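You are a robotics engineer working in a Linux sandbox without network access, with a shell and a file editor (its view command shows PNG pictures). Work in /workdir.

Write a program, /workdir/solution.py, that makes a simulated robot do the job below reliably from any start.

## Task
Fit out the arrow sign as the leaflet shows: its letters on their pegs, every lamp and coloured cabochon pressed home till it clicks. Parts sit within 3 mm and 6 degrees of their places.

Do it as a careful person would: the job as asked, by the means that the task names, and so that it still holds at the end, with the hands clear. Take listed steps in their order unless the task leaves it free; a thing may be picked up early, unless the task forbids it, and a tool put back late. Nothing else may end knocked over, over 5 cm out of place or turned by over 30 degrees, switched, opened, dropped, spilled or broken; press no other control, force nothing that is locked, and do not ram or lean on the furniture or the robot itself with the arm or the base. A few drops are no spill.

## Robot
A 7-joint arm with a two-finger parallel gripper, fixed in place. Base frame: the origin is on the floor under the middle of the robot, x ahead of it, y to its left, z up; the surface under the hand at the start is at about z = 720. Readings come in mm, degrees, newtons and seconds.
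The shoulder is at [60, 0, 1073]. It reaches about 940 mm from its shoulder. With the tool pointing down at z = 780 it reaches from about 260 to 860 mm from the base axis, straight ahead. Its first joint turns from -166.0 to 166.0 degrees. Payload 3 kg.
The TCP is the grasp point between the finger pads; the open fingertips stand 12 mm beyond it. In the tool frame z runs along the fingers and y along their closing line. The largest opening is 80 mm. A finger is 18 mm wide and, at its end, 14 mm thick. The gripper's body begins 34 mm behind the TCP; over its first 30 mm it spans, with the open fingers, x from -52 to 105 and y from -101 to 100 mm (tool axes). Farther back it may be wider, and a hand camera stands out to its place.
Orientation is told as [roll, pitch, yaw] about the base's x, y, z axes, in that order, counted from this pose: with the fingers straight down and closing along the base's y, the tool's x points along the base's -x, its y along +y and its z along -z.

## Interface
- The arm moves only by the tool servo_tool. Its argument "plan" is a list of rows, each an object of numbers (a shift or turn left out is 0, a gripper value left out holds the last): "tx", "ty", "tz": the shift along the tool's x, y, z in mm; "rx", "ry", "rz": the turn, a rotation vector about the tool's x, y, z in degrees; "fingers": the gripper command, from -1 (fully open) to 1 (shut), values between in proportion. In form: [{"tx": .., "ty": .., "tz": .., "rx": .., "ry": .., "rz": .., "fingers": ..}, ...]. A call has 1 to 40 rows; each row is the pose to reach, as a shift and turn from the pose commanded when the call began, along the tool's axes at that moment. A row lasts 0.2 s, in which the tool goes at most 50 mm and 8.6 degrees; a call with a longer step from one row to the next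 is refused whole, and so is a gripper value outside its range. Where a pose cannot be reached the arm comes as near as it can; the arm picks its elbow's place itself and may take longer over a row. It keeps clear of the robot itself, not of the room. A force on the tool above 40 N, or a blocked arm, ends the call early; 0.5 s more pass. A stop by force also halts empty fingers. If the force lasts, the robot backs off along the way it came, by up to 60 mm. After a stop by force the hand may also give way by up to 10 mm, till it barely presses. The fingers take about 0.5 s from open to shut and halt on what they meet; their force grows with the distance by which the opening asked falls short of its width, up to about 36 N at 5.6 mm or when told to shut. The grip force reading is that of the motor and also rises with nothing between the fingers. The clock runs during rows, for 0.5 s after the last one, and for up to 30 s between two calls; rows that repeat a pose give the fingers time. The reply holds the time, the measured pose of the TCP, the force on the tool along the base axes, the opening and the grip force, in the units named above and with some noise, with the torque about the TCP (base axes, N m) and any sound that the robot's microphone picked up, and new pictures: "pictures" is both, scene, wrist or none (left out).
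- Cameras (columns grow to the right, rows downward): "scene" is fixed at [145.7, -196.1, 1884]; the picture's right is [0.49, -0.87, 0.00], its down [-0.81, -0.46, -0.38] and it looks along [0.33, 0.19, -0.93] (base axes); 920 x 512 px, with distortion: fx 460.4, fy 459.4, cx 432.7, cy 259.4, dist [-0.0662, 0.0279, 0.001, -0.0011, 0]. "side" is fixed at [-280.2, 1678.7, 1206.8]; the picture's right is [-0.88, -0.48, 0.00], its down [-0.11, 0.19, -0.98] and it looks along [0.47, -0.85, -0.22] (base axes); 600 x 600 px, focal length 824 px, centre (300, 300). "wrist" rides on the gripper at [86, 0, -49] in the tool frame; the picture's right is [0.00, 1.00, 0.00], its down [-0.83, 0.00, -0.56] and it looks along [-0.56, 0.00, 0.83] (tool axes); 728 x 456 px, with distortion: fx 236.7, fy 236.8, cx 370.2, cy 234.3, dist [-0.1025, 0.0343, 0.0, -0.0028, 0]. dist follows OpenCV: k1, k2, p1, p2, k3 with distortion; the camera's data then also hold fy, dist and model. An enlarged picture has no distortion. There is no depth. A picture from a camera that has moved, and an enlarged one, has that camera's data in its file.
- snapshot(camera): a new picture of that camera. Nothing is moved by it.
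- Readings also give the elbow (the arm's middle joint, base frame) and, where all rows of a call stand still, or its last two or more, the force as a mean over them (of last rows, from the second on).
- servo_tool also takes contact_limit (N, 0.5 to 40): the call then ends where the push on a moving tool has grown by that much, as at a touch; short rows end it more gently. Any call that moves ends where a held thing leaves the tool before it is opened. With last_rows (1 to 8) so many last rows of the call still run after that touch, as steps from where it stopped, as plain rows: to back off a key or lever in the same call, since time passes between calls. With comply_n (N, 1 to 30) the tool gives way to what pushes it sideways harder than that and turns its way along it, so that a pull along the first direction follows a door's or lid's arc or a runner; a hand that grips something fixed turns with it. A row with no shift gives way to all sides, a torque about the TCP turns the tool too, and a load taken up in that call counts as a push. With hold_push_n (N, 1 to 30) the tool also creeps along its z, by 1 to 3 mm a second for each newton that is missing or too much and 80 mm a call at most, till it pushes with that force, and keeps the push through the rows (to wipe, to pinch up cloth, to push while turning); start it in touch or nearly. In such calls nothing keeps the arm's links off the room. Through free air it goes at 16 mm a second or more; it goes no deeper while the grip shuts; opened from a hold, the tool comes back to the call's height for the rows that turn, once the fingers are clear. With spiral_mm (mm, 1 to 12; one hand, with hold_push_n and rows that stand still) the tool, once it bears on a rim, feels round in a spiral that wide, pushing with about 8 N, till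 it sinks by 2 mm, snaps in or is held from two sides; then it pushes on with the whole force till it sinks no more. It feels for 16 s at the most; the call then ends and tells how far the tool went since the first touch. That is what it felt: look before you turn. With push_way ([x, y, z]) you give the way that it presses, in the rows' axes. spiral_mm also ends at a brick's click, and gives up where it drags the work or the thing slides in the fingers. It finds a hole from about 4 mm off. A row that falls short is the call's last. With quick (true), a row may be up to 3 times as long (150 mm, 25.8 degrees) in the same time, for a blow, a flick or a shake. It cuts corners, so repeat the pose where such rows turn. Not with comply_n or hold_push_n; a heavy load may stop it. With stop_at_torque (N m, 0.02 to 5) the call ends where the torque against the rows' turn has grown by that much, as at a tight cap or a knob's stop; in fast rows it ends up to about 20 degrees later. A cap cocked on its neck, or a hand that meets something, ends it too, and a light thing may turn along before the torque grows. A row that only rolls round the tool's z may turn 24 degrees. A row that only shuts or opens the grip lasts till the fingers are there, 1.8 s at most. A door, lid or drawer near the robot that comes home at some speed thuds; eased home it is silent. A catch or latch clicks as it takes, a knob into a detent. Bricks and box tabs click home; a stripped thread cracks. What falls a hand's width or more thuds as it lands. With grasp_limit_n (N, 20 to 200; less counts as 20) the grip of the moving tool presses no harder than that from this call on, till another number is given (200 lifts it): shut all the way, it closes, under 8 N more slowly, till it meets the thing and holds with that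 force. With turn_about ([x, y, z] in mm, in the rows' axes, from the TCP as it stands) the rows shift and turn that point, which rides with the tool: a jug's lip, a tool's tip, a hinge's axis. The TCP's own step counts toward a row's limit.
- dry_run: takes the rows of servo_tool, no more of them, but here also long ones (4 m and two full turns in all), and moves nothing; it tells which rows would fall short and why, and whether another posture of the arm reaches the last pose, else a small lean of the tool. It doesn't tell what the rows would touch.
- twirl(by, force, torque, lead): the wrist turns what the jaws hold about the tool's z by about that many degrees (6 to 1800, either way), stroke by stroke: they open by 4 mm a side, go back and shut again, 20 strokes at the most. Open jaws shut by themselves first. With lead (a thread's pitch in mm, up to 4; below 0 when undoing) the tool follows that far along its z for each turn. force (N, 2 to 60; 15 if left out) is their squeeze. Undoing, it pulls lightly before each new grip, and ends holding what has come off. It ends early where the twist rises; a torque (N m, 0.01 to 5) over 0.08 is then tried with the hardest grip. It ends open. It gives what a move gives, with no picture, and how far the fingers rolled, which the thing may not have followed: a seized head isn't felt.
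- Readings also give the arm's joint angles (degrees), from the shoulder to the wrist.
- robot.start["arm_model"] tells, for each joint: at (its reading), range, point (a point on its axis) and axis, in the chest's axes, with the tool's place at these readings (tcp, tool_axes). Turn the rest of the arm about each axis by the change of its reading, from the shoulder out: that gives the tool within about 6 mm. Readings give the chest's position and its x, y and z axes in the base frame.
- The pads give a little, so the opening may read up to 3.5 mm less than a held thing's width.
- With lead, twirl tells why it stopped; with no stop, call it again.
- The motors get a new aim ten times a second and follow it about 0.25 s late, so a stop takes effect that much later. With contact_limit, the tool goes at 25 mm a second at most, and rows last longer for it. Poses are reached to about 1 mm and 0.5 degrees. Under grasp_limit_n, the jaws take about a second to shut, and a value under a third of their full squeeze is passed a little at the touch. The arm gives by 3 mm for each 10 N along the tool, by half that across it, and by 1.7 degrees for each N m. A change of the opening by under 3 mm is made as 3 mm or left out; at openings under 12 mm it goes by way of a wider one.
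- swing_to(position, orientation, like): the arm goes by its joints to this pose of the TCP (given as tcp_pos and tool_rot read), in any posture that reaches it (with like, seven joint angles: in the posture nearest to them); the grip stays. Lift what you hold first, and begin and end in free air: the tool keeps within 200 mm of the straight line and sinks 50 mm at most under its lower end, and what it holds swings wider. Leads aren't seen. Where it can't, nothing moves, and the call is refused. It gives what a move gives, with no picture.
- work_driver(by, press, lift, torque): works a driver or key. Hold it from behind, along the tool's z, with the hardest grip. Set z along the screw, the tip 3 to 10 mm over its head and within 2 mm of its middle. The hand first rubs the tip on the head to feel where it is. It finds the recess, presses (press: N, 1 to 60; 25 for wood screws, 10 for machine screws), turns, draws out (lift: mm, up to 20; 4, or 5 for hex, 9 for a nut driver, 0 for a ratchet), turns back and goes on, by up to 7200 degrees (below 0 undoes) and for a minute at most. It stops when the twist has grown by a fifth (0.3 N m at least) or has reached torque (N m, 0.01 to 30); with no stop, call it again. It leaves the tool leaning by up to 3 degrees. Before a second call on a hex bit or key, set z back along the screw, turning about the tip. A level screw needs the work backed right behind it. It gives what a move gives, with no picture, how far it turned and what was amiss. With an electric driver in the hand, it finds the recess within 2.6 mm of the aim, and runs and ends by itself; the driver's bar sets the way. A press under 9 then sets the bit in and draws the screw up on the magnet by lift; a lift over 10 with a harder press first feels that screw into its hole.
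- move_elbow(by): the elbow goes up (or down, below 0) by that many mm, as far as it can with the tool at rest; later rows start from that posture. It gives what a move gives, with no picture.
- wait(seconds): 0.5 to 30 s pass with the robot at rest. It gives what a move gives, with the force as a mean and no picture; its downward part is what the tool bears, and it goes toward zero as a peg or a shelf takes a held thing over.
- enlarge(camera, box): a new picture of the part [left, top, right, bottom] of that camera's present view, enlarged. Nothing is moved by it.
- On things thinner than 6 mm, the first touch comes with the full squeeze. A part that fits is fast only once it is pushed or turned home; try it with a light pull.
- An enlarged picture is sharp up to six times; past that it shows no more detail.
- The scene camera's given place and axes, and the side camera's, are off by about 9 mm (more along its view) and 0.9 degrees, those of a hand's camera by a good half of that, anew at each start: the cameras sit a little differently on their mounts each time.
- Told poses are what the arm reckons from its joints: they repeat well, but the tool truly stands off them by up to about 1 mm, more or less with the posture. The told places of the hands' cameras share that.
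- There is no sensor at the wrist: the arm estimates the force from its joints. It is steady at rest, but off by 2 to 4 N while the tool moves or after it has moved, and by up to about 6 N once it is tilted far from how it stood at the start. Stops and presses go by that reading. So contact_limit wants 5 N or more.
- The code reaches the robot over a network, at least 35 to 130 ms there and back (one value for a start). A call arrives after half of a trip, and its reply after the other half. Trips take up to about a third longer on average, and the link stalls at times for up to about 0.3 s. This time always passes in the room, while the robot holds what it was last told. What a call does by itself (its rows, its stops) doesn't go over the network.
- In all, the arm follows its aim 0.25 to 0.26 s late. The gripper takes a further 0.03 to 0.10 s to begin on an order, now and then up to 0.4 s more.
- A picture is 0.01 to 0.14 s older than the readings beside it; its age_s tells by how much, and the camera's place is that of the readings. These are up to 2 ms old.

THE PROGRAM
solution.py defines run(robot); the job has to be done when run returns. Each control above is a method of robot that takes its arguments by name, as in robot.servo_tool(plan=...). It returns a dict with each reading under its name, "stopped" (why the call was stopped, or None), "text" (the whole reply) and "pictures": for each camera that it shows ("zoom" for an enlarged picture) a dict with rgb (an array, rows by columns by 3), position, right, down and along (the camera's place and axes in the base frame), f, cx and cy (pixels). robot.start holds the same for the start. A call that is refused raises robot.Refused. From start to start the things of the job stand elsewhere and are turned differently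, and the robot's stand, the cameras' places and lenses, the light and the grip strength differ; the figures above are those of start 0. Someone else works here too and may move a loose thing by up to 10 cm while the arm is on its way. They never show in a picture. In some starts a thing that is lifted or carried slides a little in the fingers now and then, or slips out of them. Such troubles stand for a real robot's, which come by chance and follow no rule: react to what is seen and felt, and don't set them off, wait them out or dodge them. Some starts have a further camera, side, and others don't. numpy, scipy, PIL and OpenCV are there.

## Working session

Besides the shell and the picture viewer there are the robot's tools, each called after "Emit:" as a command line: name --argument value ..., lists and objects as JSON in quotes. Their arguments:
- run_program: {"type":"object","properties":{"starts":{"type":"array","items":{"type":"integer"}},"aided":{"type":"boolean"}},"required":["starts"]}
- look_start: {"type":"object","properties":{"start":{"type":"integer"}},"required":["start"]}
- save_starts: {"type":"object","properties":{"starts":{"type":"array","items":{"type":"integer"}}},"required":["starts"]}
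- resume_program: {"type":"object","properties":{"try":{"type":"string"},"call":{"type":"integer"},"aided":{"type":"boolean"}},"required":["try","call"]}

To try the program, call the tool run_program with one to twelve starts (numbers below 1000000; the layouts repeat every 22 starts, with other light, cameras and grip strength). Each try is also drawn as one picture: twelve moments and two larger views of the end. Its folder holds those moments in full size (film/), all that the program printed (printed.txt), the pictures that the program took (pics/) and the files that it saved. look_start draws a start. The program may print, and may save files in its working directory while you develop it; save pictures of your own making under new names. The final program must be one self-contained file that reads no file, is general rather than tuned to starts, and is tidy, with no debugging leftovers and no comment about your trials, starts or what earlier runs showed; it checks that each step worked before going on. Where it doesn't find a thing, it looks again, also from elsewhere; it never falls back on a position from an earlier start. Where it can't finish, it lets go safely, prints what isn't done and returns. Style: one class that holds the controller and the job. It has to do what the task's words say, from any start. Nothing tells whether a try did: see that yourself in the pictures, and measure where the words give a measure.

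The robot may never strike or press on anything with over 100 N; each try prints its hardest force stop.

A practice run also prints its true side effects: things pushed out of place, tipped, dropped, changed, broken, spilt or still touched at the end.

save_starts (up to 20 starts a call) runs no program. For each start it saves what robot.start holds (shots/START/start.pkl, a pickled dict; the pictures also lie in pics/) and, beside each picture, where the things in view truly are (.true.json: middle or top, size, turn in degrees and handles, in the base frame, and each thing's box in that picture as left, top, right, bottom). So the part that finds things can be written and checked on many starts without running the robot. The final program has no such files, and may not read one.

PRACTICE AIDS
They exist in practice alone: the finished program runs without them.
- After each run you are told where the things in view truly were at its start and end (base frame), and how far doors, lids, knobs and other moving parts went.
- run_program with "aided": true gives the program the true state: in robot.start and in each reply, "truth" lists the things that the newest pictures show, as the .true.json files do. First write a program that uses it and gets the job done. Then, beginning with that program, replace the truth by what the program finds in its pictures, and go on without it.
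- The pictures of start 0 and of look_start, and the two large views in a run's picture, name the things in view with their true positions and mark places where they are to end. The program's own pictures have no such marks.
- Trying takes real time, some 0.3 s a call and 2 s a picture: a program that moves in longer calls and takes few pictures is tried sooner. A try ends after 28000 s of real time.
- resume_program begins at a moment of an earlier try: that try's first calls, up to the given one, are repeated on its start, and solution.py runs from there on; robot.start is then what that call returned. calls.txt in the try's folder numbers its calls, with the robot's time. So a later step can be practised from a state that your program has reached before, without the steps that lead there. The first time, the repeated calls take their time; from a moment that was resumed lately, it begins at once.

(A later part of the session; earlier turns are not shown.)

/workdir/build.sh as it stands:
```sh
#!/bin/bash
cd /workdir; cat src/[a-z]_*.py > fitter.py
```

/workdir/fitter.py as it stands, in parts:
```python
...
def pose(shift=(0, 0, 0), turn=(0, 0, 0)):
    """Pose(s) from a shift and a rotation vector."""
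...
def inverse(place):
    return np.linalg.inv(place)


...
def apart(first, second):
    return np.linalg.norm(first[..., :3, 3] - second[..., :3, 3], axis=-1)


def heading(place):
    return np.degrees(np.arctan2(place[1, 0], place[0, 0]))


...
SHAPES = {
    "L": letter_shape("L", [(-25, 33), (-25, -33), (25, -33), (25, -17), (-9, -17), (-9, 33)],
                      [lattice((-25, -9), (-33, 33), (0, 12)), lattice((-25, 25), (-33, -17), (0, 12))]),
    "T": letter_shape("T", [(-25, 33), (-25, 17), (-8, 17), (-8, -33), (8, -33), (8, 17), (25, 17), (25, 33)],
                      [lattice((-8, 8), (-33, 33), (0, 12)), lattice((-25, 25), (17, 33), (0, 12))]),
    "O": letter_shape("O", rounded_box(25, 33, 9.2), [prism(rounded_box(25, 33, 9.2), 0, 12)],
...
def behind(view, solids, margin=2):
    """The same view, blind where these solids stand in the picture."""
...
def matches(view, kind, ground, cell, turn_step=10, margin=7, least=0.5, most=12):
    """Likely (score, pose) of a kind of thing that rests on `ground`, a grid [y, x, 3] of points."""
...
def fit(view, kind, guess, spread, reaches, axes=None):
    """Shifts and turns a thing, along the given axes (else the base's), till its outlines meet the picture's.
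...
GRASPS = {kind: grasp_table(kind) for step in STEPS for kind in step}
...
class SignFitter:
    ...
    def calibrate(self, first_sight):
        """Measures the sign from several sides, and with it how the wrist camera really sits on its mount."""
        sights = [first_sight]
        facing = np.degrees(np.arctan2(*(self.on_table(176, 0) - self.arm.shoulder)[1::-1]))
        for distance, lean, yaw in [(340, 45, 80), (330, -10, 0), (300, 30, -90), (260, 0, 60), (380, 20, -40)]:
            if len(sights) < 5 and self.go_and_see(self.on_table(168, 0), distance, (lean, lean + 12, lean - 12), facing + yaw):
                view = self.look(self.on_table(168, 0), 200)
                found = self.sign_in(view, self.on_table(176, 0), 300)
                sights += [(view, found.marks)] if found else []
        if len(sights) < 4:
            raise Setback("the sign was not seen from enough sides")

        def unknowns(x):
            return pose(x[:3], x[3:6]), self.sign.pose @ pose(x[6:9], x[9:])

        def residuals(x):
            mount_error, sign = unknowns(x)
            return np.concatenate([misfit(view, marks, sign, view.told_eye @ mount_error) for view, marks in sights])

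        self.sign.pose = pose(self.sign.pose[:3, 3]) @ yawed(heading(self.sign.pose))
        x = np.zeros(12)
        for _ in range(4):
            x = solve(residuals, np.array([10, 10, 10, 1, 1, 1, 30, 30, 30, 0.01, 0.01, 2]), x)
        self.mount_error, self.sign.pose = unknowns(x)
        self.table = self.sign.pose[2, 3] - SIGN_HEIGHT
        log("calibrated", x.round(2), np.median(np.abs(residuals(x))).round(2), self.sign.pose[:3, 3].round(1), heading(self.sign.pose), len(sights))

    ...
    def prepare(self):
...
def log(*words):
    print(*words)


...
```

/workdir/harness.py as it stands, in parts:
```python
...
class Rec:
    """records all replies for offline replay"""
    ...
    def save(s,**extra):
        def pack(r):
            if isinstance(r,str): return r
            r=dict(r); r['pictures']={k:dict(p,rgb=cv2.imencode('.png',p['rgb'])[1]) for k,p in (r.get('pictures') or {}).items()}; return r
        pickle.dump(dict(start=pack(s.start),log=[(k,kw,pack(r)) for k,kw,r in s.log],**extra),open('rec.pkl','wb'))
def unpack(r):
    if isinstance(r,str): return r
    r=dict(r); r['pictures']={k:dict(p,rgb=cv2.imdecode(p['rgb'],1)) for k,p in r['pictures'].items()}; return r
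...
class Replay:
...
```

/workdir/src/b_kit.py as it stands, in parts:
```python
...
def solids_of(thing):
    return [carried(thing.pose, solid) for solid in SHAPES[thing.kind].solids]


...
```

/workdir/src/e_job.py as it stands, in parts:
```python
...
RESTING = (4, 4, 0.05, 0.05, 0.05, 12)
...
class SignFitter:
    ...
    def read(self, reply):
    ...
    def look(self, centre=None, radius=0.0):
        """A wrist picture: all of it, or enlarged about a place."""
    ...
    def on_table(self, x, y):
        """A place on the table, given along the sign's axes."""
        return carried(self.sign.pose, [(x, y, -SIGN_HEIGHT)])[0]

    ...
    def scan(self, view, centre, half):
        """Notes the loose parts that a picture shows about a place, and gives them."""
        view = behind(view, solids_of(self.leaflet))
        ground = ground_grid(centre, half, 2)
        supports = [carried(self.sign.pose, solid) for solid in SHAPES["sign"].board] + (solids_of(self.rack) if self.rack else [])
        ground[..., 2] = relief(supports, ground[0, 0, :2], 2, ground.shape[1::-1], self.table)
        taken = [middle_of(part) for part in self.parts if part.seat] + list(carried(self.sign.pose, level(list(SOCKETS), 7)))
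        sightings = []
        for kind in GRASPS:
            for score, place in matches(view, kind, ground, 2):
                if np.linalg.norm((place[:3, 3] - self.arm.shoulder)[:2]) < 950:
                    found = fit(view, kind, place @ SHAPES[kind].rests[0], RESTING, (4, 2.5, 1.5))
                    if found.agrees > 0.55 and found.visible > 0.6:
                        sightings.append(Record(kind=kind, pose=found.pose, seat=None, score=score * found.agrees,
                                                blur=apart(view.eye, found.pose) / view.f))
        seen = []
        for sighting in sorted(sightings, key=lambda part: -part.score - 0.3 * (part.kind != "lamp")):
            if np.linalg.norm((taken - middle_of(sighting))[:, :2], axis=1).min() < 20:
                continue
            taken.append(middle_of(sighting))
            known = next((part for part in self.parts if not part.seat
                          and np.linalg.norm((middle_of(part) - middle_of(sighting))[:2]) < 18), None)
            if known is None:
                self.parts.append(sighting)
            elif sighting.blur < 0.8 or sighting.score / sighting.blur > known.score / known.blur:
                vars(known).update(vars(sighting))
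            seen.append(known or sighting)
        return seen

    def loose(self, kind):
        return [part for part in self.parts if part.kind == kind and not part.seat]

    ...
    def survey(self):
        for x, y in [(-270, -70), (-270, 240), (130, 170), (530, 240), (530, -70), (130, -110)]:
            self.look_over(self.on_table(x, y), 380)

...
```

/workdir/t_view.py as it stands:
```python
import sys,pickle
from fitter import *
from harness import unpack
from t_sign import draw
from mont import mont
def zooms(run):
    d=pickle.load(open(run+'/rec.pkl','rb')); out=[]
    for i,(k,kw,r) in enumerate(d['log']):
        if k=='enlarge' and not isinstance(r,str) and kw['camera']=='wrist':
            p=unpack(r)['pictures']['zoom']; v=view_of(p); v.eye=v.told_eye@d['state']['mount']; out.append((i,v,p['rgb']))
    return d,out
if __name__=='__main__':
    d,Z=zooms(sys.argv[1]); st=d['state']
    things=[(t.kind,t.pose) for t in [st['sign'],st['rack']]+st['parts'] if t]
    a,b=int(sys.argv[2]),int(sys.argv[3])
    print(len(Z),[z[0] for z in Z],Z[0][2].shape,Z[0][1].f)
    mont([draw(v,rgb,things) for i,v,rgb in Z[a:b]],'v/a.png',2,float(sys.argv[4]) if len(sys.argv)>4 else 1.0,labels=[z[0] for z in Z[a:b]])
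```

View /workdir/v/a.png

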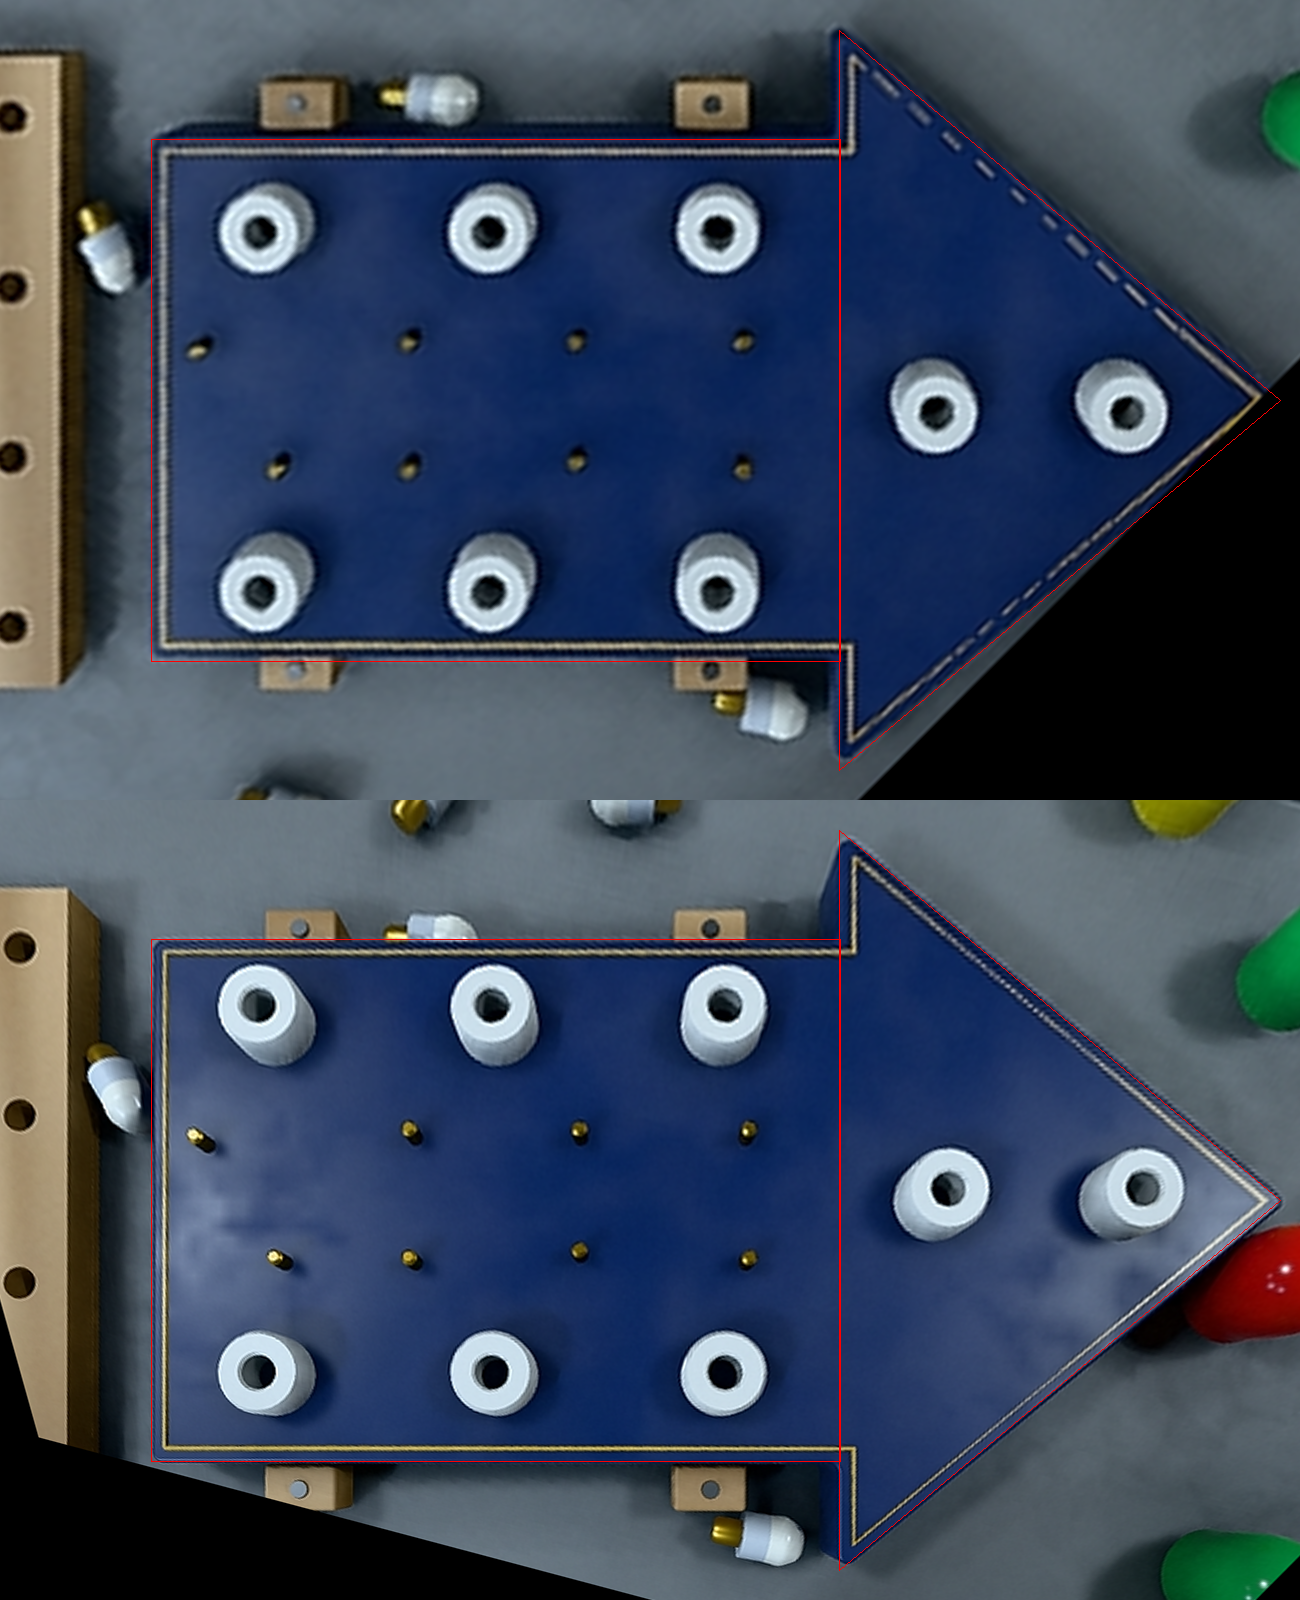

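```bash
cd /workdir && python3 - <<'E'
s=open('src/e_job.py').read()
old=s[s.index("        sightings = []\n"):s.index("        seen = []\n")]
new='''        beside_fixtures = behind(view, solids_of(self.sign) + (solids_of(self.rack) if self.rack else []), margin=1)
        sightings = []
        for kind, sight in [(kind, view) for kind in GRASPS] + [("lamp", beside_fixtures)]:
            for score, place in matches(sight, kind, ground, 2):
                if np.linalg.norm((place[:3, 3] - self.arm.shoulder)[:2]) < 950:
                    found = fit(sight, kind, place @ SHAPES[kind].rests[0], RESTING, (4, 2.5, 1.5))
                    if found.agrees > 0.55 and found.visible > 0.6:
                        sightings.append(Record(kind=kind, pose=found.pose, seat=None,
                                                score=score * found.agrees * found.visible,
                                                blur=apart(view.eye, found.pose) / view.f))
'''
s=s.replace(old,new)
s=s.replace("(530, -70), (130, -110)]:","(530, -70), (130, -130), (-72, 0)]:")
open('src/e_job.py','w').write(s)
E
./build.sh; cat > t_scan.py <<'E'
from t_view import *
from harness import Replay
import time
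def job_of(run):
    r=Replay(run); j=SignFitter(r); st=r.d['state']
    j.sign,j.rack,j.leaflet,j.mount_error=st['sign'],st['rack'],st['leaflet'],st['mount']; j.table=j.sign.pose[2,3]-30
    return r,j
def views_of(r,j):
    for i,(k,kw,rep) in enumerate(r.d['log']):
        if isinstance(rep,str): continue
        if 'tcp_pos' in rep: j.read(rep)
        if k=='enlarge' and kw['camera']=='wrist':
            r.i=i; yield i,j.look(),unpack(rep)['pictures']['zoom']['rgb']
if __name__=='__main__':
  for run in sys.argv[1:]:
    r,j=job_of(run)
    for i,v,rgb in views_of(r,j):
        t=time.time(); seen=j.scan(v,j.on_table(150,50),500)
        print(i,'%.1fs'%(time.time()-t),[(p.kind[:2],*(inverse(j.sign.pose)@p.pose)[:2,3].round().astype(int).tolist(),round(float(p.score),2)) for p in seen if p.kind=='lamp'])
    print({k:len(j.loose(k)) for k in GRASPS})
E
python3 t_scan.py runs/011_start0 runs/011_start21
```

```text
3 4.3s [('la', 132, 205, 0.58)]
5 4.1s [('la', 132, 205, 0.61), ('la', 16, -181, 0.4)]
7 4.1s [('la', 132, 205, 0.61)]
9 4.0s []
11 4.0s []
13 4.0s [('la', -294, 117, 0.76), ('la', -320, -85, 0.72), ('la', -228, -159, 0.71), ('la', -253, 44, 0.7), ('la', -228, 14, 0.68), ('la', 16, -181, 0.4)]
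15 4.2s [('la', -228, -159, 0.71), ('la', -253, 44, 0.7), ('la', -294, 117, 0.76), ('la', -228, 14, 0.68), ('la', 132, 205, 0.61)]
17 4.3s [('la', 132, 205, 0.61)]
19 4.1s []
21 4.2s []
23 4.2s [('la', 16, -181, 0.4)]
{'L': 1, 'O': 1, 'T': 1, 'lamp': 7, 'red': 2, 'yellow': 3, 'green': 2}
3 4.2s [('la', 152, 182, 0.82), ('la', 50, 179, 0.7), ('la', -12, -183, 0.53), ('la', 188, -137, 0.45)]
5 4.1s [('la', 152, 182, 0.82), ('la', 50, 179, 0.7), ('la', -12, -183, 0.53), ('la', -240, -74, 0.48), ('la', 49, 118, 0.48)]
7 4.0s [('la', 152, 182, 0.67), ('la', -11, -183, 0.65), ('la', 50, 117, 0.51)]
9 4.0s [('la', 152, 182, 0.67), ('la', 51, 179, 0.56), ('la', 189, -136, 0.55)]
11 3.9s [('la', 152, 182, 0.67), ('la', 50, 179, 0.65)]
13 3.9s [('la', 189, -136, 0.55)]
15 3.9s [('la', 152, 182, 0.84), ('la', 51, 179, 0.65), ('la', 189, -136, 0.55), ('la', 50, 117, 0.51)]
17 4.0s [('la', 152, 182, 0.84), ('la', 51, 179, 0.65), ('la', -11, -183, 0.65), ('la', -98, 304, 0.49)]
19 4.1s [('la', -237, -76, 0.83), ('la', -81, 59, 0.57), ('la', -98, 304, 0.49), ('la', -11, -183, 0.65)]
21 4.1s [('la', -99, 305, 0.64), ('la', -81, 59, 0.57), ('la', 51, 179, 0.65), ('la', -237, -76, 0.83), ('la', -11, -183, 0.65)]
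23 4.0s [('la', 152, 182, 0.84), ('la', 51, 179, 0.65), ('la', -99, 305, 0.64), ('la', -81, 59, 0.57), ('la', 50, 117, 0.51)]
25 4.0s []
27 4.1s []
29 4.3s [('la', -11, -183, 0.65), ('la', 189, -136, 0.55)]
{'L': 1, 'O': 2, 'T': 1, 'lamp': 8, 'red': 2, 'yellow': 2, 'green': 2}
```

```bash
cd /workdir && python3 - <<'E'
s=open('src/e_job.py').read()
s=s.replace('''        self.mount_error, self.sign.pose = unknowns(x)
''','''        left = np.median(np.abs(residuals(x)))
        self.mount_error, self.sign.pose = unknowns(x)
''').replace('''log("calibrated", x.round(2), np.median(np.abs(residuals(x))).round(2), self.sign.pose[:3, 3].round(1), heading(self.sign.pose), len(sights))''','''log("calibrated", x[:6].round(1), left.round(2), self.sign.pose[:3, 3].round(1), round(heading(self.sign.pose), 1), len(sights))''')
open('src/e_job.py','w').write(s)
E
./build.sh; cat > solution.py <<'E'
import sys,time,traceback
sys.path.insert(0,'/workdir')
from harness import Rec
import fitter, numpy as np
def run(robot):
    f=open('log.txt','w')
    fitter.log=lambda *a:print(*a,file=f,flush=True)
    r=Rec(robot); t=time.time(); c=time.process_time(); j=fitter.SignFitter(r)
    try: j.prepare()
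    except Exception: print(traceback.format_exc()[-600:])
    finally: r.save(state=dict(sign=j.sign,rack=j.rack,leaflet=j.leaflet,parts=j.parts,mount=j.mount_error))
    print(*[len(j.loose(k)) for k in fitter.GRASPS],'real %.0f'%(time.time()-t))
E
```

```text
(no output)
```

Emit:
run_program --starts '[1,2,3,4,5,6,7,8,9,10]'

```text
start 1: the program ran to its end; ended at 52 s after 28 calls; force stops 0; side effects: none; picture: runs/012_start1/film.png
truly, at the start (base frame, mm): angled letter middle [434.0, 361.0, 726.0], turned -113.0 degrees; round letter middle [576.0, 472.0, 726.0], turned -166.0 degrees; crossed letter middle [477.0, 466.0, 726.0], turned 70.0 degrees; round letter middle [663.0, 113.0, 726.0], turned 99.0 degrees; plug-in lamp middle [315.0, 381.0, 730.0], turned -124.0 degrees; plug-in lamp middle [715.0, 378.0, 730.0], turned 40.0 degrees; plug-in lamp middle [293.0, 56.0, 730.0], turned -180.0 degrees; plug-in lamp middle [605.0, 25.0, 730.0], turned 142.0 degrees; plug-in lamp middle [354.0, 167.0, 730.0], turned 104.0 degrees; plug-in lamp middle [582.0, -45.0, 730.0], turned -159.0 degrees; plug-in lamp middle [282.0, 190.0, 730.0], turned -128.0 degrees; plug-in lamp middle [701.0, -97.0, 730.0], turned 3.0 degrees; cabochon middle [675.0, -513.0, 744.0], turned 87.0 degrees; cabochon middle [637.0, -214.0, 744.0], turned -135.0 degrees; cabochon middle [494.0, -325.0, 744.0], turned 144.0 degrees; cabochon middle [567.0, -471.0, 744.0], turned -105.0 degrees
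truly, at the end (base frame, mm): angled letter middle [434.0, 361.0, 726.0], turned -113.0 degrees; round letter middle [576.0, 472.0, 726.0], turned -166.0 degrees; crossed letter middle [477.0, 466.0, 726.0], turned 70.0 degrees; round letter middle [663.0, 113.0, 726.0], turned 99.0 degrees; plug-in lamp middle [315.0, 381.0, 730.0], turned -124.0 degrees; plug-in lamp middle [715.0, 378.0, 730.0], turned 40.0 degrees; plug-in lamp middle [293.0, 56.0, 730.0], turned -180.0 degrees; plug-in lamp middle [605.0, 25.0, 730.0], turned 142.0 degrees; plug-in lamp middle [354.0, 167.0, 730.0], turned 104.0 degrees; plug-in lamp middle [582.0, -45.0, 730.0], turned -159.0 degrees; plug-in lamp middle [282.0, 190.0, 730.0], turned -128.0 degrees; plug-in lamp middle [701.0, -97.0, 730.0], turned 3.0 degrees; cabochon middle [675.0, -513.0, 744.0], turned 87.0 degrees; cabochon middle [637.0, -214.0, 744.0], turned -135.0 degrees; cabochon middle [494.0, -325.0, 744.0], turned 144.0 degrees; cabochon middle [567.0, -471.0, 744.0], turned -105.0 degrees
1 2 1 8 3 3 2 real 110

start 2: the program ran to its end; ended at 50 s after 26 calls; force stops 0; side effects: none; picture: runs/012_start2/film.png
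truly, at the start (base frame, mm): angled letter middle [704.0, 511.0, 726.0], turned -168.0 degrees; round letter middle [466.0, 547.0, 726.0], turned 138.0 degrees; crossed letter middle [651.0, 419.0, 726.0], turned 4.0 degrees; round letter middle [435.0, 452.0, 726.0], turned -93.0 degrees; plug-in lamp middle [307.0, 246.0, 730.0], turned 71.0 degrees; plug-in lamp middle [525.0, 455.0, 730.0], turned 160.0 degrees; plug-in lamp middle [306.0, 32.0, 730.0], turned -104.0 degrees; plug-in lamp middle [669.0, 309.0, 730.0], turned 125.0 degrees; plug-in lamp middle [311.0, 432.0, 730.0], turned -111.0 degrees; plug-in lamp middle [622.0, 98.0, 730.0], turned -110.0 degrees; plug-in lamp middle [580.0, 575.0, 730.0], turned 139.0 degrees; plug-in lamp middle [368.0, 416.0, 730.0], turned -124.0 degrees; cabochon middle [541.0, -455.0, 744.0], turned 141.0 degrees; cabochon middle [620.0, -110.0, 744.0], turned 170.0 degrees; cabochon middle [593.0, -275.0, 744.0], turned 163.0 degrees; cabochon middle [545.0, -186.0, 744.0], turned 11.0 degrees
truly, at the end (base frame, mm): angled letter middle [704.0, 511.0, 726.0], turned -168.0 degrees; round letter middle [466.0, 547.0, 726.0], turned 138.0 degrees; crossed letter middle [651.0, 419.0, 726.0], turned 4.0 degrees; round letter middle [435.0, 452.0, 726.0], turned -93.0 degrees; plug-in lamp middle [307.0, 246.0, 730.0], turned 71.0 degrees; plug-in lamp middle [525.0, 455.0, 730.0], turned 160.0 degrees; plug-in lamp middle [306.0, 32.0, 730.0], turned -104.0 degrees; plug-in lamp middle [669.0, 309.0, 730.0], turned 125.0 degrees; plug-in lamp middle [311.0, 432.0, 730.0], turned -111.0 degrees; plug-in lamp middle [622.0, 98.0, 730.0], turned -110.0 degrees; plug-in lamp middle [580.0, 575.0, 730.0], turned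 139.0 degrees; plug-in lamp middle [368.0, 416.0, 730.0], turned -124.0 degrees; cabochon middle [541.0, -455.0, 744.0], turned 141.0 degrees; cabochon middle [620.0, -110.0, 744.0], turned 170.0 degrees; cabochon middle [593.0, -275.0, 744.0], turned 163.0 degrees; cabochon middle [545.0, -186.0, 744.0], turned 11.0 degrees
1 2 1 8 3 3 2 real 95

start 3: the program ran to its end; ended at 52 s after 30 calls; force stops 0; side effects: none; picture: runs/012_start3/film.png
truly, at the start (base frame, mm): angled letter middle [754.0, 212.0, 726.0], turned 71.0 degrees; round letter middle [409.0, 276.0, 726.0], turned -4.0 degrees; crossed letter middle [753.0, 82.0, 726.0], turned 93.0 degrees; round letter middle [502.0, 267.0, 726.0], turned 164.0 degrees; plug-in lamp middle [647.0, 103.0, 730.0], turned 137.0 degrees; plug-in lamp middle [610.0, 20.0, 730.0], turned 95.0 degrees; plug-in lamp middle [660.0, 190.0, 730.0], turned 154.0 degrees; plug-in lamp middle [319.0, 351.0, 730.0], turned 133.0 degrees; plug-in lamp middle [271.0, 253.0, 730.0], turned 171.0 degrees; plug-in lamp middle [257.0, 48.0, 730.0], turned 148.0 degrees; plug-in lamp middle [280.0, -161.0, 730.0], turned 161.0 degrees; plug-in lamp middle [614.0, 240.0, 730.0], turned 86.0 degrees; cabochon middle [543.0, -406.0, 744.0], turned -81.0 degrees; cabochon middle [528.0, -625.0, 744.0], turned 125.0 degrees; cabochon middle [303.0, -274.0, 744.0], turned -115.0 degrees; cabochon middle [392.0, -415.0, 744.0], turned -161.0 degrees
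truly, at the end (base frame, mm): angled letter middle [754.0, 212.0, 726.0], turned 71.0 degrees; round letter middle [409.0, 276.0, 726.0], turned -4.0 degrees; crossed letter middle [753.0, 82.0, 726.0], turned 93.0 degrees; round letter middle [502.0, 267.0, 726.0], turned 164.0 degrees; plug-in lamp middle [647.0, 103.0, 730.0], turned 137.0 degrees; plug-in lamp middle [610.0, 20.0, 730.0], turned 95.0 degrees; plug-in lamp middle [660.0, 190.0, 730.0], turned 154.0 degrees; plug-in lamp middle [319.0, 351.0, 730.0], turned 133.0 degrees; plug-in lamp middle [271.0, 253.0, 730.0], turned 171.0 degrees; plug-in lamp middle [257.0, 48.0, 730.0], turned 148.0 degrees; plug-in lamp middle [280.0, -161.0, 730.0], turned 161.0 degrees; plug-in lamp middle [614.0, 240.0, 730.0], turned 86.0 degrees; cabochon middle [543.0, -406.0, 744.0], turned -81.0 degrees; cabochon middle [528.0, -625.0, 744.0], turned 125.0 degrees; cabochon middle [303.0, -274.0, 744.0], turned -115.0 degrees; cabochon middle [392.0, -415.0, 744.0], turned -161.0 degrees
1 2 1 8 3 3 2 real 96

start 4: the program ran to its end; ended at 60 s after 30 calls; force stops 0; side effects: none; picture: runs/012_start4/film.png
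truly, at the start (base frame, mm): angled letter middle [852.0, 343.0, 726.0], turned -133.0 degrees; round letter middle [513.0, 537.0, 726.0], turned 3.0 degrees; crossed letter middle [502.0, 445.0, 726.0], turned -107.0 degrees; round letter middle [699.0, 539.0, 726.0], turned 30.0 degrees; plug-in lamp middle [685.0, 273.0, 730.0], turned 71.0 degrees; plug-in lamp middle [466.0, 282.0, 730.0], turned 79.0 degrees; plug-in lamp middle [433.0, 540.0, 730.0], turned 112.0 degrees; plug-in lamp middle [429.0, 213.0, 730.0], turned 167.0 degrees; plug-in lamp middle [578.0, 541.0, 730.0], turned 85.0 degrees; plug-in lamp middle [794.0, 187.0, 730.0], turned 94.0 degrees; plug-in lamp middle [675.0, 442.0, 730.0], turned -119.0 degrees; plug-in lamp middle [756.0, 417.0, 730.0], turned -32.0 degrees; cabochon middle [440.0, -192.0, 744.0], turned -113.0 degrees; cabochon middle [753.0, -191.0, 744.0], turned -74.0 degrees; cabochon middle [674.0, -471.0, 744.0], turned 155.0 degrees; cabochon middle [861.0, -284.0, 744.0], turned -19.0 degrees
truly, at the end (base frame, mm): angled letter middle [852.0, 343.0, 726.0], turned -133.0 degrees; round letter middle [513.0, 537.0, 726.0], turned 3.0 degrees; crossed letter middle [502.0, 445.0, 726.0], turned -107.0 degrees; round letter middle [699.0, 539.0, 726.0], turned 30.0 degrees; plug-in lamp middle [685.0, 273.0, 730.0], turned 71.0 degrees; plug-in lamp middle [466.0, 282.0, 730.0], turned 79.0 degrees; plug-in lamp middle [433.0, 540.0, 730.0], turned 112.0 degrees; plug-in lamp middle [429.0, 213.0, 730.0], turned 167.0 degrees; plug-in lamp middle [578.0, 541.0, 730.0], turned 85.0 degrees; plug-in lamp middle [794.0, 187.0, 730.0], turned 94.0 degrees; plug-in lamp middle [675.0, 442.0, 730.0], turned -119.0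 degrees; plug-in lamp middle [756.0, 417.0, 730.0], turned -32.0 degrees; cabochon middle [440.0, -192.0, 744.0], turned -113.0 degrees; cabochon middle [753.0, -191.0, 744.0], turned -74.0 degrees; cabochon middle [674.0, -471.0, 744.0], turned 155.0 degrees; cabochon middle [861.0, -284.0, 744.0], turned -19.0 degrees
1 2 1 8 3 3 2 real 118

start 5: the program ran to its end; ended at 47 s after 26 calls; force stops 0; side effects: none; picture: runs/012_start5/film.png
truly, at the start (base frame, mm): angled letter middle [67.0, 700.0, 726.0], turned -53.0 degrees; round letter middle [44.0, 531.0, 726.0], turned -26.0 degrees; crossed letter middle [456.0, 580.0, 726.0], turned -120.0 degrees; round letter middle [253.0, 301.0, 726.0], turned 176.0 degrees; plug-in lamp middle [149.0, 761.0, 730.0], turned -172.0 degrees; plug-in lamp middle [314.0, 704.0, 730.0], turned -154.0 degrees; plug-in lamp middle [213.0, 727.0, 730.0], turned 145.0 degrees; plug-in lamp middle [-22.0, 611.0, 730.0], turned 157.0 degrees; plug-in lamp middle [145.0, 386.0, 730.0], turned -164.0 degrees; plug-in lamp middle [382.0, 668.0, 730.0], turned 135.0 degrees; plug-in lamp middle [193.0, 435.0, 730.0], turned -175.0 degrees; plug-in lamp middle [134.0, 599.0, 730.0], turned -91.0 degrees; cabochon middle [707.0, 231.0, 744.0], turned 22.0 degrees; cabochon middle [629.0, 421.0, 744.0], turned 85.0 degrees; cabochon middle [413.0, 159.0, 744.0], turned -76.0 degrees; cabochon middle [735.0, 319.0, 744.0], turned 134.0 degrees
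truly, at the end (base frame, mm): angled letter middle [67.0, 700.0, 726.0], turned -53.0 degrees; round letter middle [44.0, 531.0, 726.0], turned -26.0 degrees; crossed letter middle [456.0, 580.0, 726.0], turned -120.0 degrees; round letter middle [253.0, 301.0, 726.0], turned 176.0 degrees; plug-in lamp middle [149.0, 761.0, 730.0], turned -172.0 degrees; plug-in lamp middle [314.0, 704.0, 730.0], turned -154.0 degrees; plug-in lamp middle [213.0, 727.0, 730.0], turned 145.0 degrees; plug-in lamp middle [-22.0, 611.0, 730.0], turned 157.0 degrees; plug-in lamp middle [145.0, 386.0, 730.0], turned -164.0 degrees; plug-in lamp middle [382.0, 668.0, 730.0], turned 135.0 degrees; plug-in lamp middle [193.0, 435.0, 730.0], turned -175.0 degrees; plug-in lamp middle [134.0, 599.0, 730.0], turned -91.0 degrees; cabochon middle [707.0, 231.0, 744.0], turned 22.0 degrees; cabochon middle [629.0, 421.0, 744.0], turned 85.0 degrees; cabochon middle [413.0, 159.0, 744.0], turned -76.0 degrees; cabochon middle [735.0, 319.0, 744.0], turned 134.0 degrees
1 2 1 8 3 3 2 real 95

start 6: the program ran to its end; ended at 57 s after 30 calls; force stops 0; side effects: none; picture: runs/012_start6/film.png
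truly, at the start (base frame, mm): angled letter middle [810.0, 210.0, 726.0], turned 120.0 degrees; round letter middle [325.0, 297.0, 726.0], turned -179.0 degrees; crossed letter middle [548.0, 281.0, 726.0], turned -89.0 degrees; round letter middle [416.0, 300.0, 726.0], turned 95.0 degrees; plug-in lamp middle [636.0, 100.0, 730.0], turned 119.0 degrees; plug-in lamp middle [306.0, -62.0, 730.0], turned 151.0 degrees; plug-in lamp middle [286.0, 196.0, 730.0], turned 158.0 degrees; plug-in lamp middle [661.0, -70.0, 730.0], turned 115.0 degrees; plug-in lamp middle [407.0, 248.0, 730.0], turned 124.0 degrees; plug-in lamp middle [374.0, 72.0, 730.0], turned 92.0 degrees; plug-in lamp middle [312.0, 52.0, 730.0], turned -143.0 degrees; plug-in lamp middle [661.0, 197.0, 730.0], turned 44.0 degrees; cabochon middle [330.0, -363.0, 744.0], turned 99.0 degrees; cabochon middle [507.0, -418.0, 744.0], turned -51.0 degrees; cabochon middle [277.0, -157.0, 744.0], turned -39.0 degrees; cabochon middle [640.0, -195.0, 744.0], turned 31.0 degrees
truly, at the end (base frame, mm): angled letter middle [810.0, 210.0, 726.0], turned 120.0 degrees; round letter middle [325.0, 297.0, 726.0], turned -179.0 degrees; crossed letter middle [548.0, 281.0, 726.0], turned -89.0 degrees; round letter middle [416.0, 300.0, 726.0], turned 95.0 degrees; plug-in lamp middle [636.0, 100.0, 730.0], turned 119.0 degrees; plug-in lamp middle [306.0, -62.0, 730.0], turned 151.0 degrees; plug-in lamp middle [286.0, 196.0, 730.0], turned 158.0 degrees; plug-in lamp middle [661.0, -70.0, 730.0], turned 115.0 degrees; plug-in lamp middle [407.0, 248.0, 730.0], turned 124.0 degrees; plug-in lamp middle [374.0, 72.0, 730.0], turned 92.0 degrees; plug-in lamp middle [312.0, 52.0, 730.0], turned -143.0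 degrees; plug-in lamp middle [661.0, 197.0, 730.0], turned 44.0 degrees; cabochon middle [330.0, -363.0, 744.0], turned 99.0 degrees; cabochon middle [507.0, -418.0, 744.0], turned -51.0 degrees; cabochon middle [277.0, -157.0, 744.0], turned -39.0 degrees; cabochon middle [640.0, -195.0, 744.0], turned 31.0 degrees
1 2 1 8 3 3 2 real 118

start 7: the program ran to its end; ended at 50 s after 26 calls; force stops 0; side effects: none; picture: runs/012_start7/film.png
truly, at the start (base frame, mm): angled letter middle [255.0, 808.0, 726.0], turned 81.0 degrees; round letter middle [56.0, 539.0, 726.0], turned -54.0 degrees; crossed letter middle [415.0, 760.0, 726.0], turned 117.0 degrees; round letter middle [26.0, 632.0, 726.0], turned -146.0 degrees; plug-in lamp middle [115.0, 584.0, 730.0], turned -27.0 degrees; plug-in lamp middle [381.0, 679.0, 730.0], turned 81.0 degrees; plug-in lamp middle [-24.0, 578.0, 730.0], turned -156.0 degrees; plug-in lamp middle [306.0, 757.0, 730.0], turned 136.0 degrees; plug-in lamp middle [330.0, 256.0, 730.0], turned -175.0 degrees; plug-in lamp middle [212.0, 711.0, 730.0], turned -147.0 degrees; plug-in lamp middle [192.0, 373.0, 730.0], turned -161.0 degrees; plug-in lamp middle [127.0, 711.0, 730.0], turned 142.0 degrees; cabochon middle [679.0, 166.0, 744.0], turned -148.0 degrees; cabochon middle [721.0, 106.0, 744.0], turned -20.0 degrees; cabochon middle [796.0, 70.0, 744.0], turned 129.0 degrees; cabochon middle [559.0, 122.0, 744.0], turned -139.0 degrees
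truly, at the end (base frame, mm): angled letter middle [255.0, 808.0, 726.0], turned 81.0 degrees; round letter middle [56.0, 539.0, 726.0], turned -54.0 degrees; crossed letter middle [415.0, 760.0, 726.0], turned 117.0 degrees; round letter middle [26.0, 632.0, 726.0], turned -146.0 degrees; plug-in lamp middle [115.0, 584.0, 730.0], turned -27.0 degrees; plug-in lamp middle [381.0, 679.0, 730.0], turned 81.0 degrees; plug-in lamp middle [-24.0, 578.0, 730.0], turned -156.0 degrees; plug-in lamp middle [306.0, 757.0, 730.0], turned 136.0 degrees; plug-in lamp middle [330.0, 256.0, 730.0], turned -175.0 degrees; plug-in lamp middle [212.0, 711.0, 730.0], turned -147.0 degrees; plug-in lamp middle [192.0, 373.0, 730.0], turned -161.0 degrees; plug-in lamp middle [127.0, 711.0, 730.0], turned 142.0 degrees; cabochon middle [679.0, 166.0, 744.0], turned -148.0 degrees; cabochon middle [721.0, 106.0, 744.0], turned -20.0 degrees; cabochon middle [796.0, 70.0, 744.0], turned 129.0 degrees; cabochon middle [559.0, 122.0, 744.0], turned -139.0 degrees
1 2 1 8 3 3 2 real 100

start 8: the program ran to its end; ended at 47 s after 26 calls; force stops 0; side effects: none; picture: runs/012_start8/film.png
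truly, at the start (base frame, mm): angled letter middle [514.0, 630.0, 726.0], turned 10.0 degrees; round letter middle [420.0, 493.0, 726.0], turned 95.0 degrees; crossed letter middle [601.0, 513.0, 726.0], turned -85.0 degrees; round letter middle [378.0, 614.0, 726.0], turned 11.0 degrees; plug-in lamp middle [270.0, 492.0, 730.0], turned -100.0 degrees; plug-in lamp middle [240.0, 222.0, 730.0], turned 168.0 degrees; plug-in lamp middle [299.0, 621.0, 730.0], turned -170.0 degrees; plug-in lamp middle [534.0, 147.0, 730.0], turned -139.0 degrees; plug-in lamp middle [658.0, 439.0, 730.0], turned 91.0 degrees; plug-in lamp middle [212.0, 307.0, 730.0], turned 93.0 degrees; plug-in lamp middle [588.0, 205.0, 730.0], turned 171.0 degrees; plug-in lamp middle [643.0, 304.0, 730.0], turned 9.0 degrees; cabochon middle [711.0, -289.0, 744.0], turned -161.0 degrees; cabochon middle [422.0, -387.0, 744.0], turned 89.0 degrees; cabochon middle [525.0, -113.0, 744.0], turned -15.0 degrees; cabochon middle [286.0, -137.0, 744.0], turned 39.0 degrees
truly, at the end (base frame, mm): angled letter middle [514.0, 630.0, 726.0], turned 10.0 degrees; round letter middle [420.0, 493.0, 726.0], turned 95.0 degrees; crossed letter middle [601.0, 513.0, 726.0], turned -85.0 degrees; round letter middle [378.0, 614.0, 726.0], turned 11.0 degrees; plug-in lamp middle [270.0, 492.0, 730.0], turned -100.0 degrees; plug-in lamp middle [240.0, 222.0, 730.0], turned 168.0 degrees; plug-in lamp middle [299.0, 621.0, 730.0], turned -170.0 degrees; plug-in lamp middle [534.0, 147.0, 730.0], turned -139.0 degrees; plug-in lamp middle [658.0, 439.0, 730.0], turned 91.0 degrees; plug-in lamp middle [212.0, 307.0, 730.0], turned 93.0 degrees; plug-in lamp middle [588.0, 205.0, 730.0], turned 171.0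 degrees; plug-in lamp middle [643.0, 304.0, 730.0], turned 9.0 degrees; cabochon middle [711.0, -289.0, 744.0], turned -161.0 degrees; cabochon middle [422.0, -387.0, 744.0], turned 89.0 degrees; cabochon middle [525.0, -113.0, 744.0], turned -15.0 degrees; cabochon middle [286.0, -137.0, 744.0], turned 39.0 degrees
1 2 1 8 3 3 2 real 97

start 9: the program ran to its end; ended at 50 s after 26 calls; force stops 0; side effects: none; picture: runs/012_start9/film.png
truly, at the start (base frame, mm): angled letter middle [746.0, 238.0, 726.0], turned 67.0 degrees; round letter middle [259.0, 235.0, 726.0], turned -115.0 degrees; crossed letter middle [705.0, 29.0, 726.0], turned -142.0 degrees; round letter middle [508.0, 242.0, 726.0], turned 68.0 degrees; plug-in lamp middle [412.0, 184.0, 730.0], turned 85.0 degrees; plug-in lamp middle [429.0, 20.0, 730.0], turned 101.0 degrees; plug-in lamp middle [533.0, -171.0, 730.0], turned -116.0 degrees; plug-in lamp middle [332.0, 175.0, 730.0], turned -157.0 degrees; plug-in lamp middle [589.0, 122.0, 730.0], turned -176.0 degrees; plug-in lamp middle [544.0, -4.0, 730.0], turned -152.0 degrees; plug-in lamp middle [587.0, -167.0, 730.0], turned -9.0 degrees; plug-in lamp middle [225.0, -85.0, 730.0], turned -110.0 degrees; cabochon middle [624.0, -416.0, 744.0], turned 70.0 degrees; cabochon middle [486.0, -483.0, 744.0], turned -63.0 degrees; cabochon middle [498.0, -630.0, 744.0], turned -160.0 degrees; cabochon middle [335.0, -488.0, 744.0], turned 126.0 degrees
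truly, at the end (base frame, mm): angled letter middle [746.0, 238.0, 726.0], turned 67.0 degrees; round letter middle [259.0, 235.0, 726.0], turned -115.0 degrees; crossed letter middle [705.0, 29.0, 726.0], turned -142.0 degrees; round letter middle [508.0, 242.0, 726.0], turned 68.0 degrees; plug-in lamp middle [412.0, 184.0, 730.0], turned 85.0 degrees; plug-in lamp middle [429.0, 20.0, 730.0], turned 101.0 degrees; plug-in lamp middle [533.0, -171.0, 730.0], turned -116.0 degrees; plug-in lamp middle [332.0, 175.0, 730.0], turned -157.0 degrees; plug-in lamp middle [589.0, 122.0, 730.0], turned -176.0 degrees; plug-in lamp middle [544.0, -4.0, 730.0], turned -152.0 degrees; plug-in lamp middle [587.0, -167.0, 730.0], turned -9.0 degrees; plug-in lamp middle [225.0, -85.0, 730.0], turned -110.0 degrees; cabochon middle [624.0, -416.0, 744.0], turned 70.0 degrees; cabochon middle [486.0, -483.0, 744.0], turned -63.0 degrees; cabochon middle [498.0, -630.0, 744.0], turned -160.0 degrees; cabochon middle [335.0, -488.0, 744.0], turned 126.0 degrees
1 2 1 8 3 3 2 real 97

start 10: the program ran to its end; ended at 51 s after 26 calls; force stops 0; side effects: none; picture: runs/012_start10/film.png
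truly, at the start (base frame, mm): angled letter middle [21.0, 724.0, 726.0], turned 88.0 degrees; round letter middle [190.0, 441.0, 726.0], turned -15.0 degrees; crossed letter middle [72.0, 625.0, 726.0], turned -49.0 degrees; round letter middle [212.0, 800.0, 726.0], turned -96.0 degrees; plug-in lamp middle [318.0, 634.0, 730.0], turned -177.0 degrees; plug-in lamp middle [288.0, 329.0, 730.0], turned -135.0 degrees; plug-in lamp middle [212.0, 545.0, 730.0], turned -16.0 degrees; plug-in lamp middle [445.0, 634.0, 730.0], turned 163.0 degrees; plug-in lamp middle [272.0, 585.0, 730.0], turned -177.0 degrees; plug-in lamp middle [161.0, 755.0, 730.0], turned 34.0 degrees; plug-in lamp middle [407.0, 765.0, 730.0], turned 159.0 degrees; plug-in lamp middle [124.0, 497.0, 730.0], turned -129.0 degrees; cabochon middle [672.0, 382.0, 744.0], turned 155.0 degrees; cabochon middle [758.0, 278.0, 744.0], turned 157.0 degrees; cabochon middle [690.0, 166.0, 744.0], turned 136.0 degrees; cabochon middle [883.0, 228.0, 744.0], turned -58.0 degrees
truly, at the end (base frame, mm): angled letter middle [21.0, 724.0, 726.0], turned 88.0 degrees; round letter middle [190.0, 441.0, 726.0], turned -15.0 degrees; crossed letter middle [72.0, 625.0, 726.0], turned -49.0 degrees; round letter middle [212.0, 800.0, 726.0], turned -96.0 degrees; plug-in lamp middle [318.0, 634.0, 730.0], turned -177.0 degrees; plug-in lamp middle [288.0, 329.0, 730.0], turned -135.0 degrees; plug-in lamp middle [212.0, 545.0, 730.0], turned -16.0 degrees; plug-in lamp middle [445.0, 634.0, 730.0], turned 163.0 degrees; plug-in lamp middle [272.0, 585.0, 730.0], turned -177.0 degrees; plug-in lamp middle [161.0, 755.0, 730.0], turned 34.0 degrees; plug-in lamp middle [407.0, 765.0, 730.0], turned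 159.0 degrees; plug-in lamp middle [124.0, 497.0, 730.0], turned -129.0 degrees; cabochon middle [672.0, 382.0, 744.0], turned 155.0 degrees; cabochon middle [758.0, 278.0, 744.0], turned 157.0 degrees; cabochon middle [690.0, 166.0, 744.0], turned 136.0 degrees; cabochon middle [883.0, 228.0, 744.0], turned -58.0 degrees
1 2 1 8 3 3 2 real 101
```

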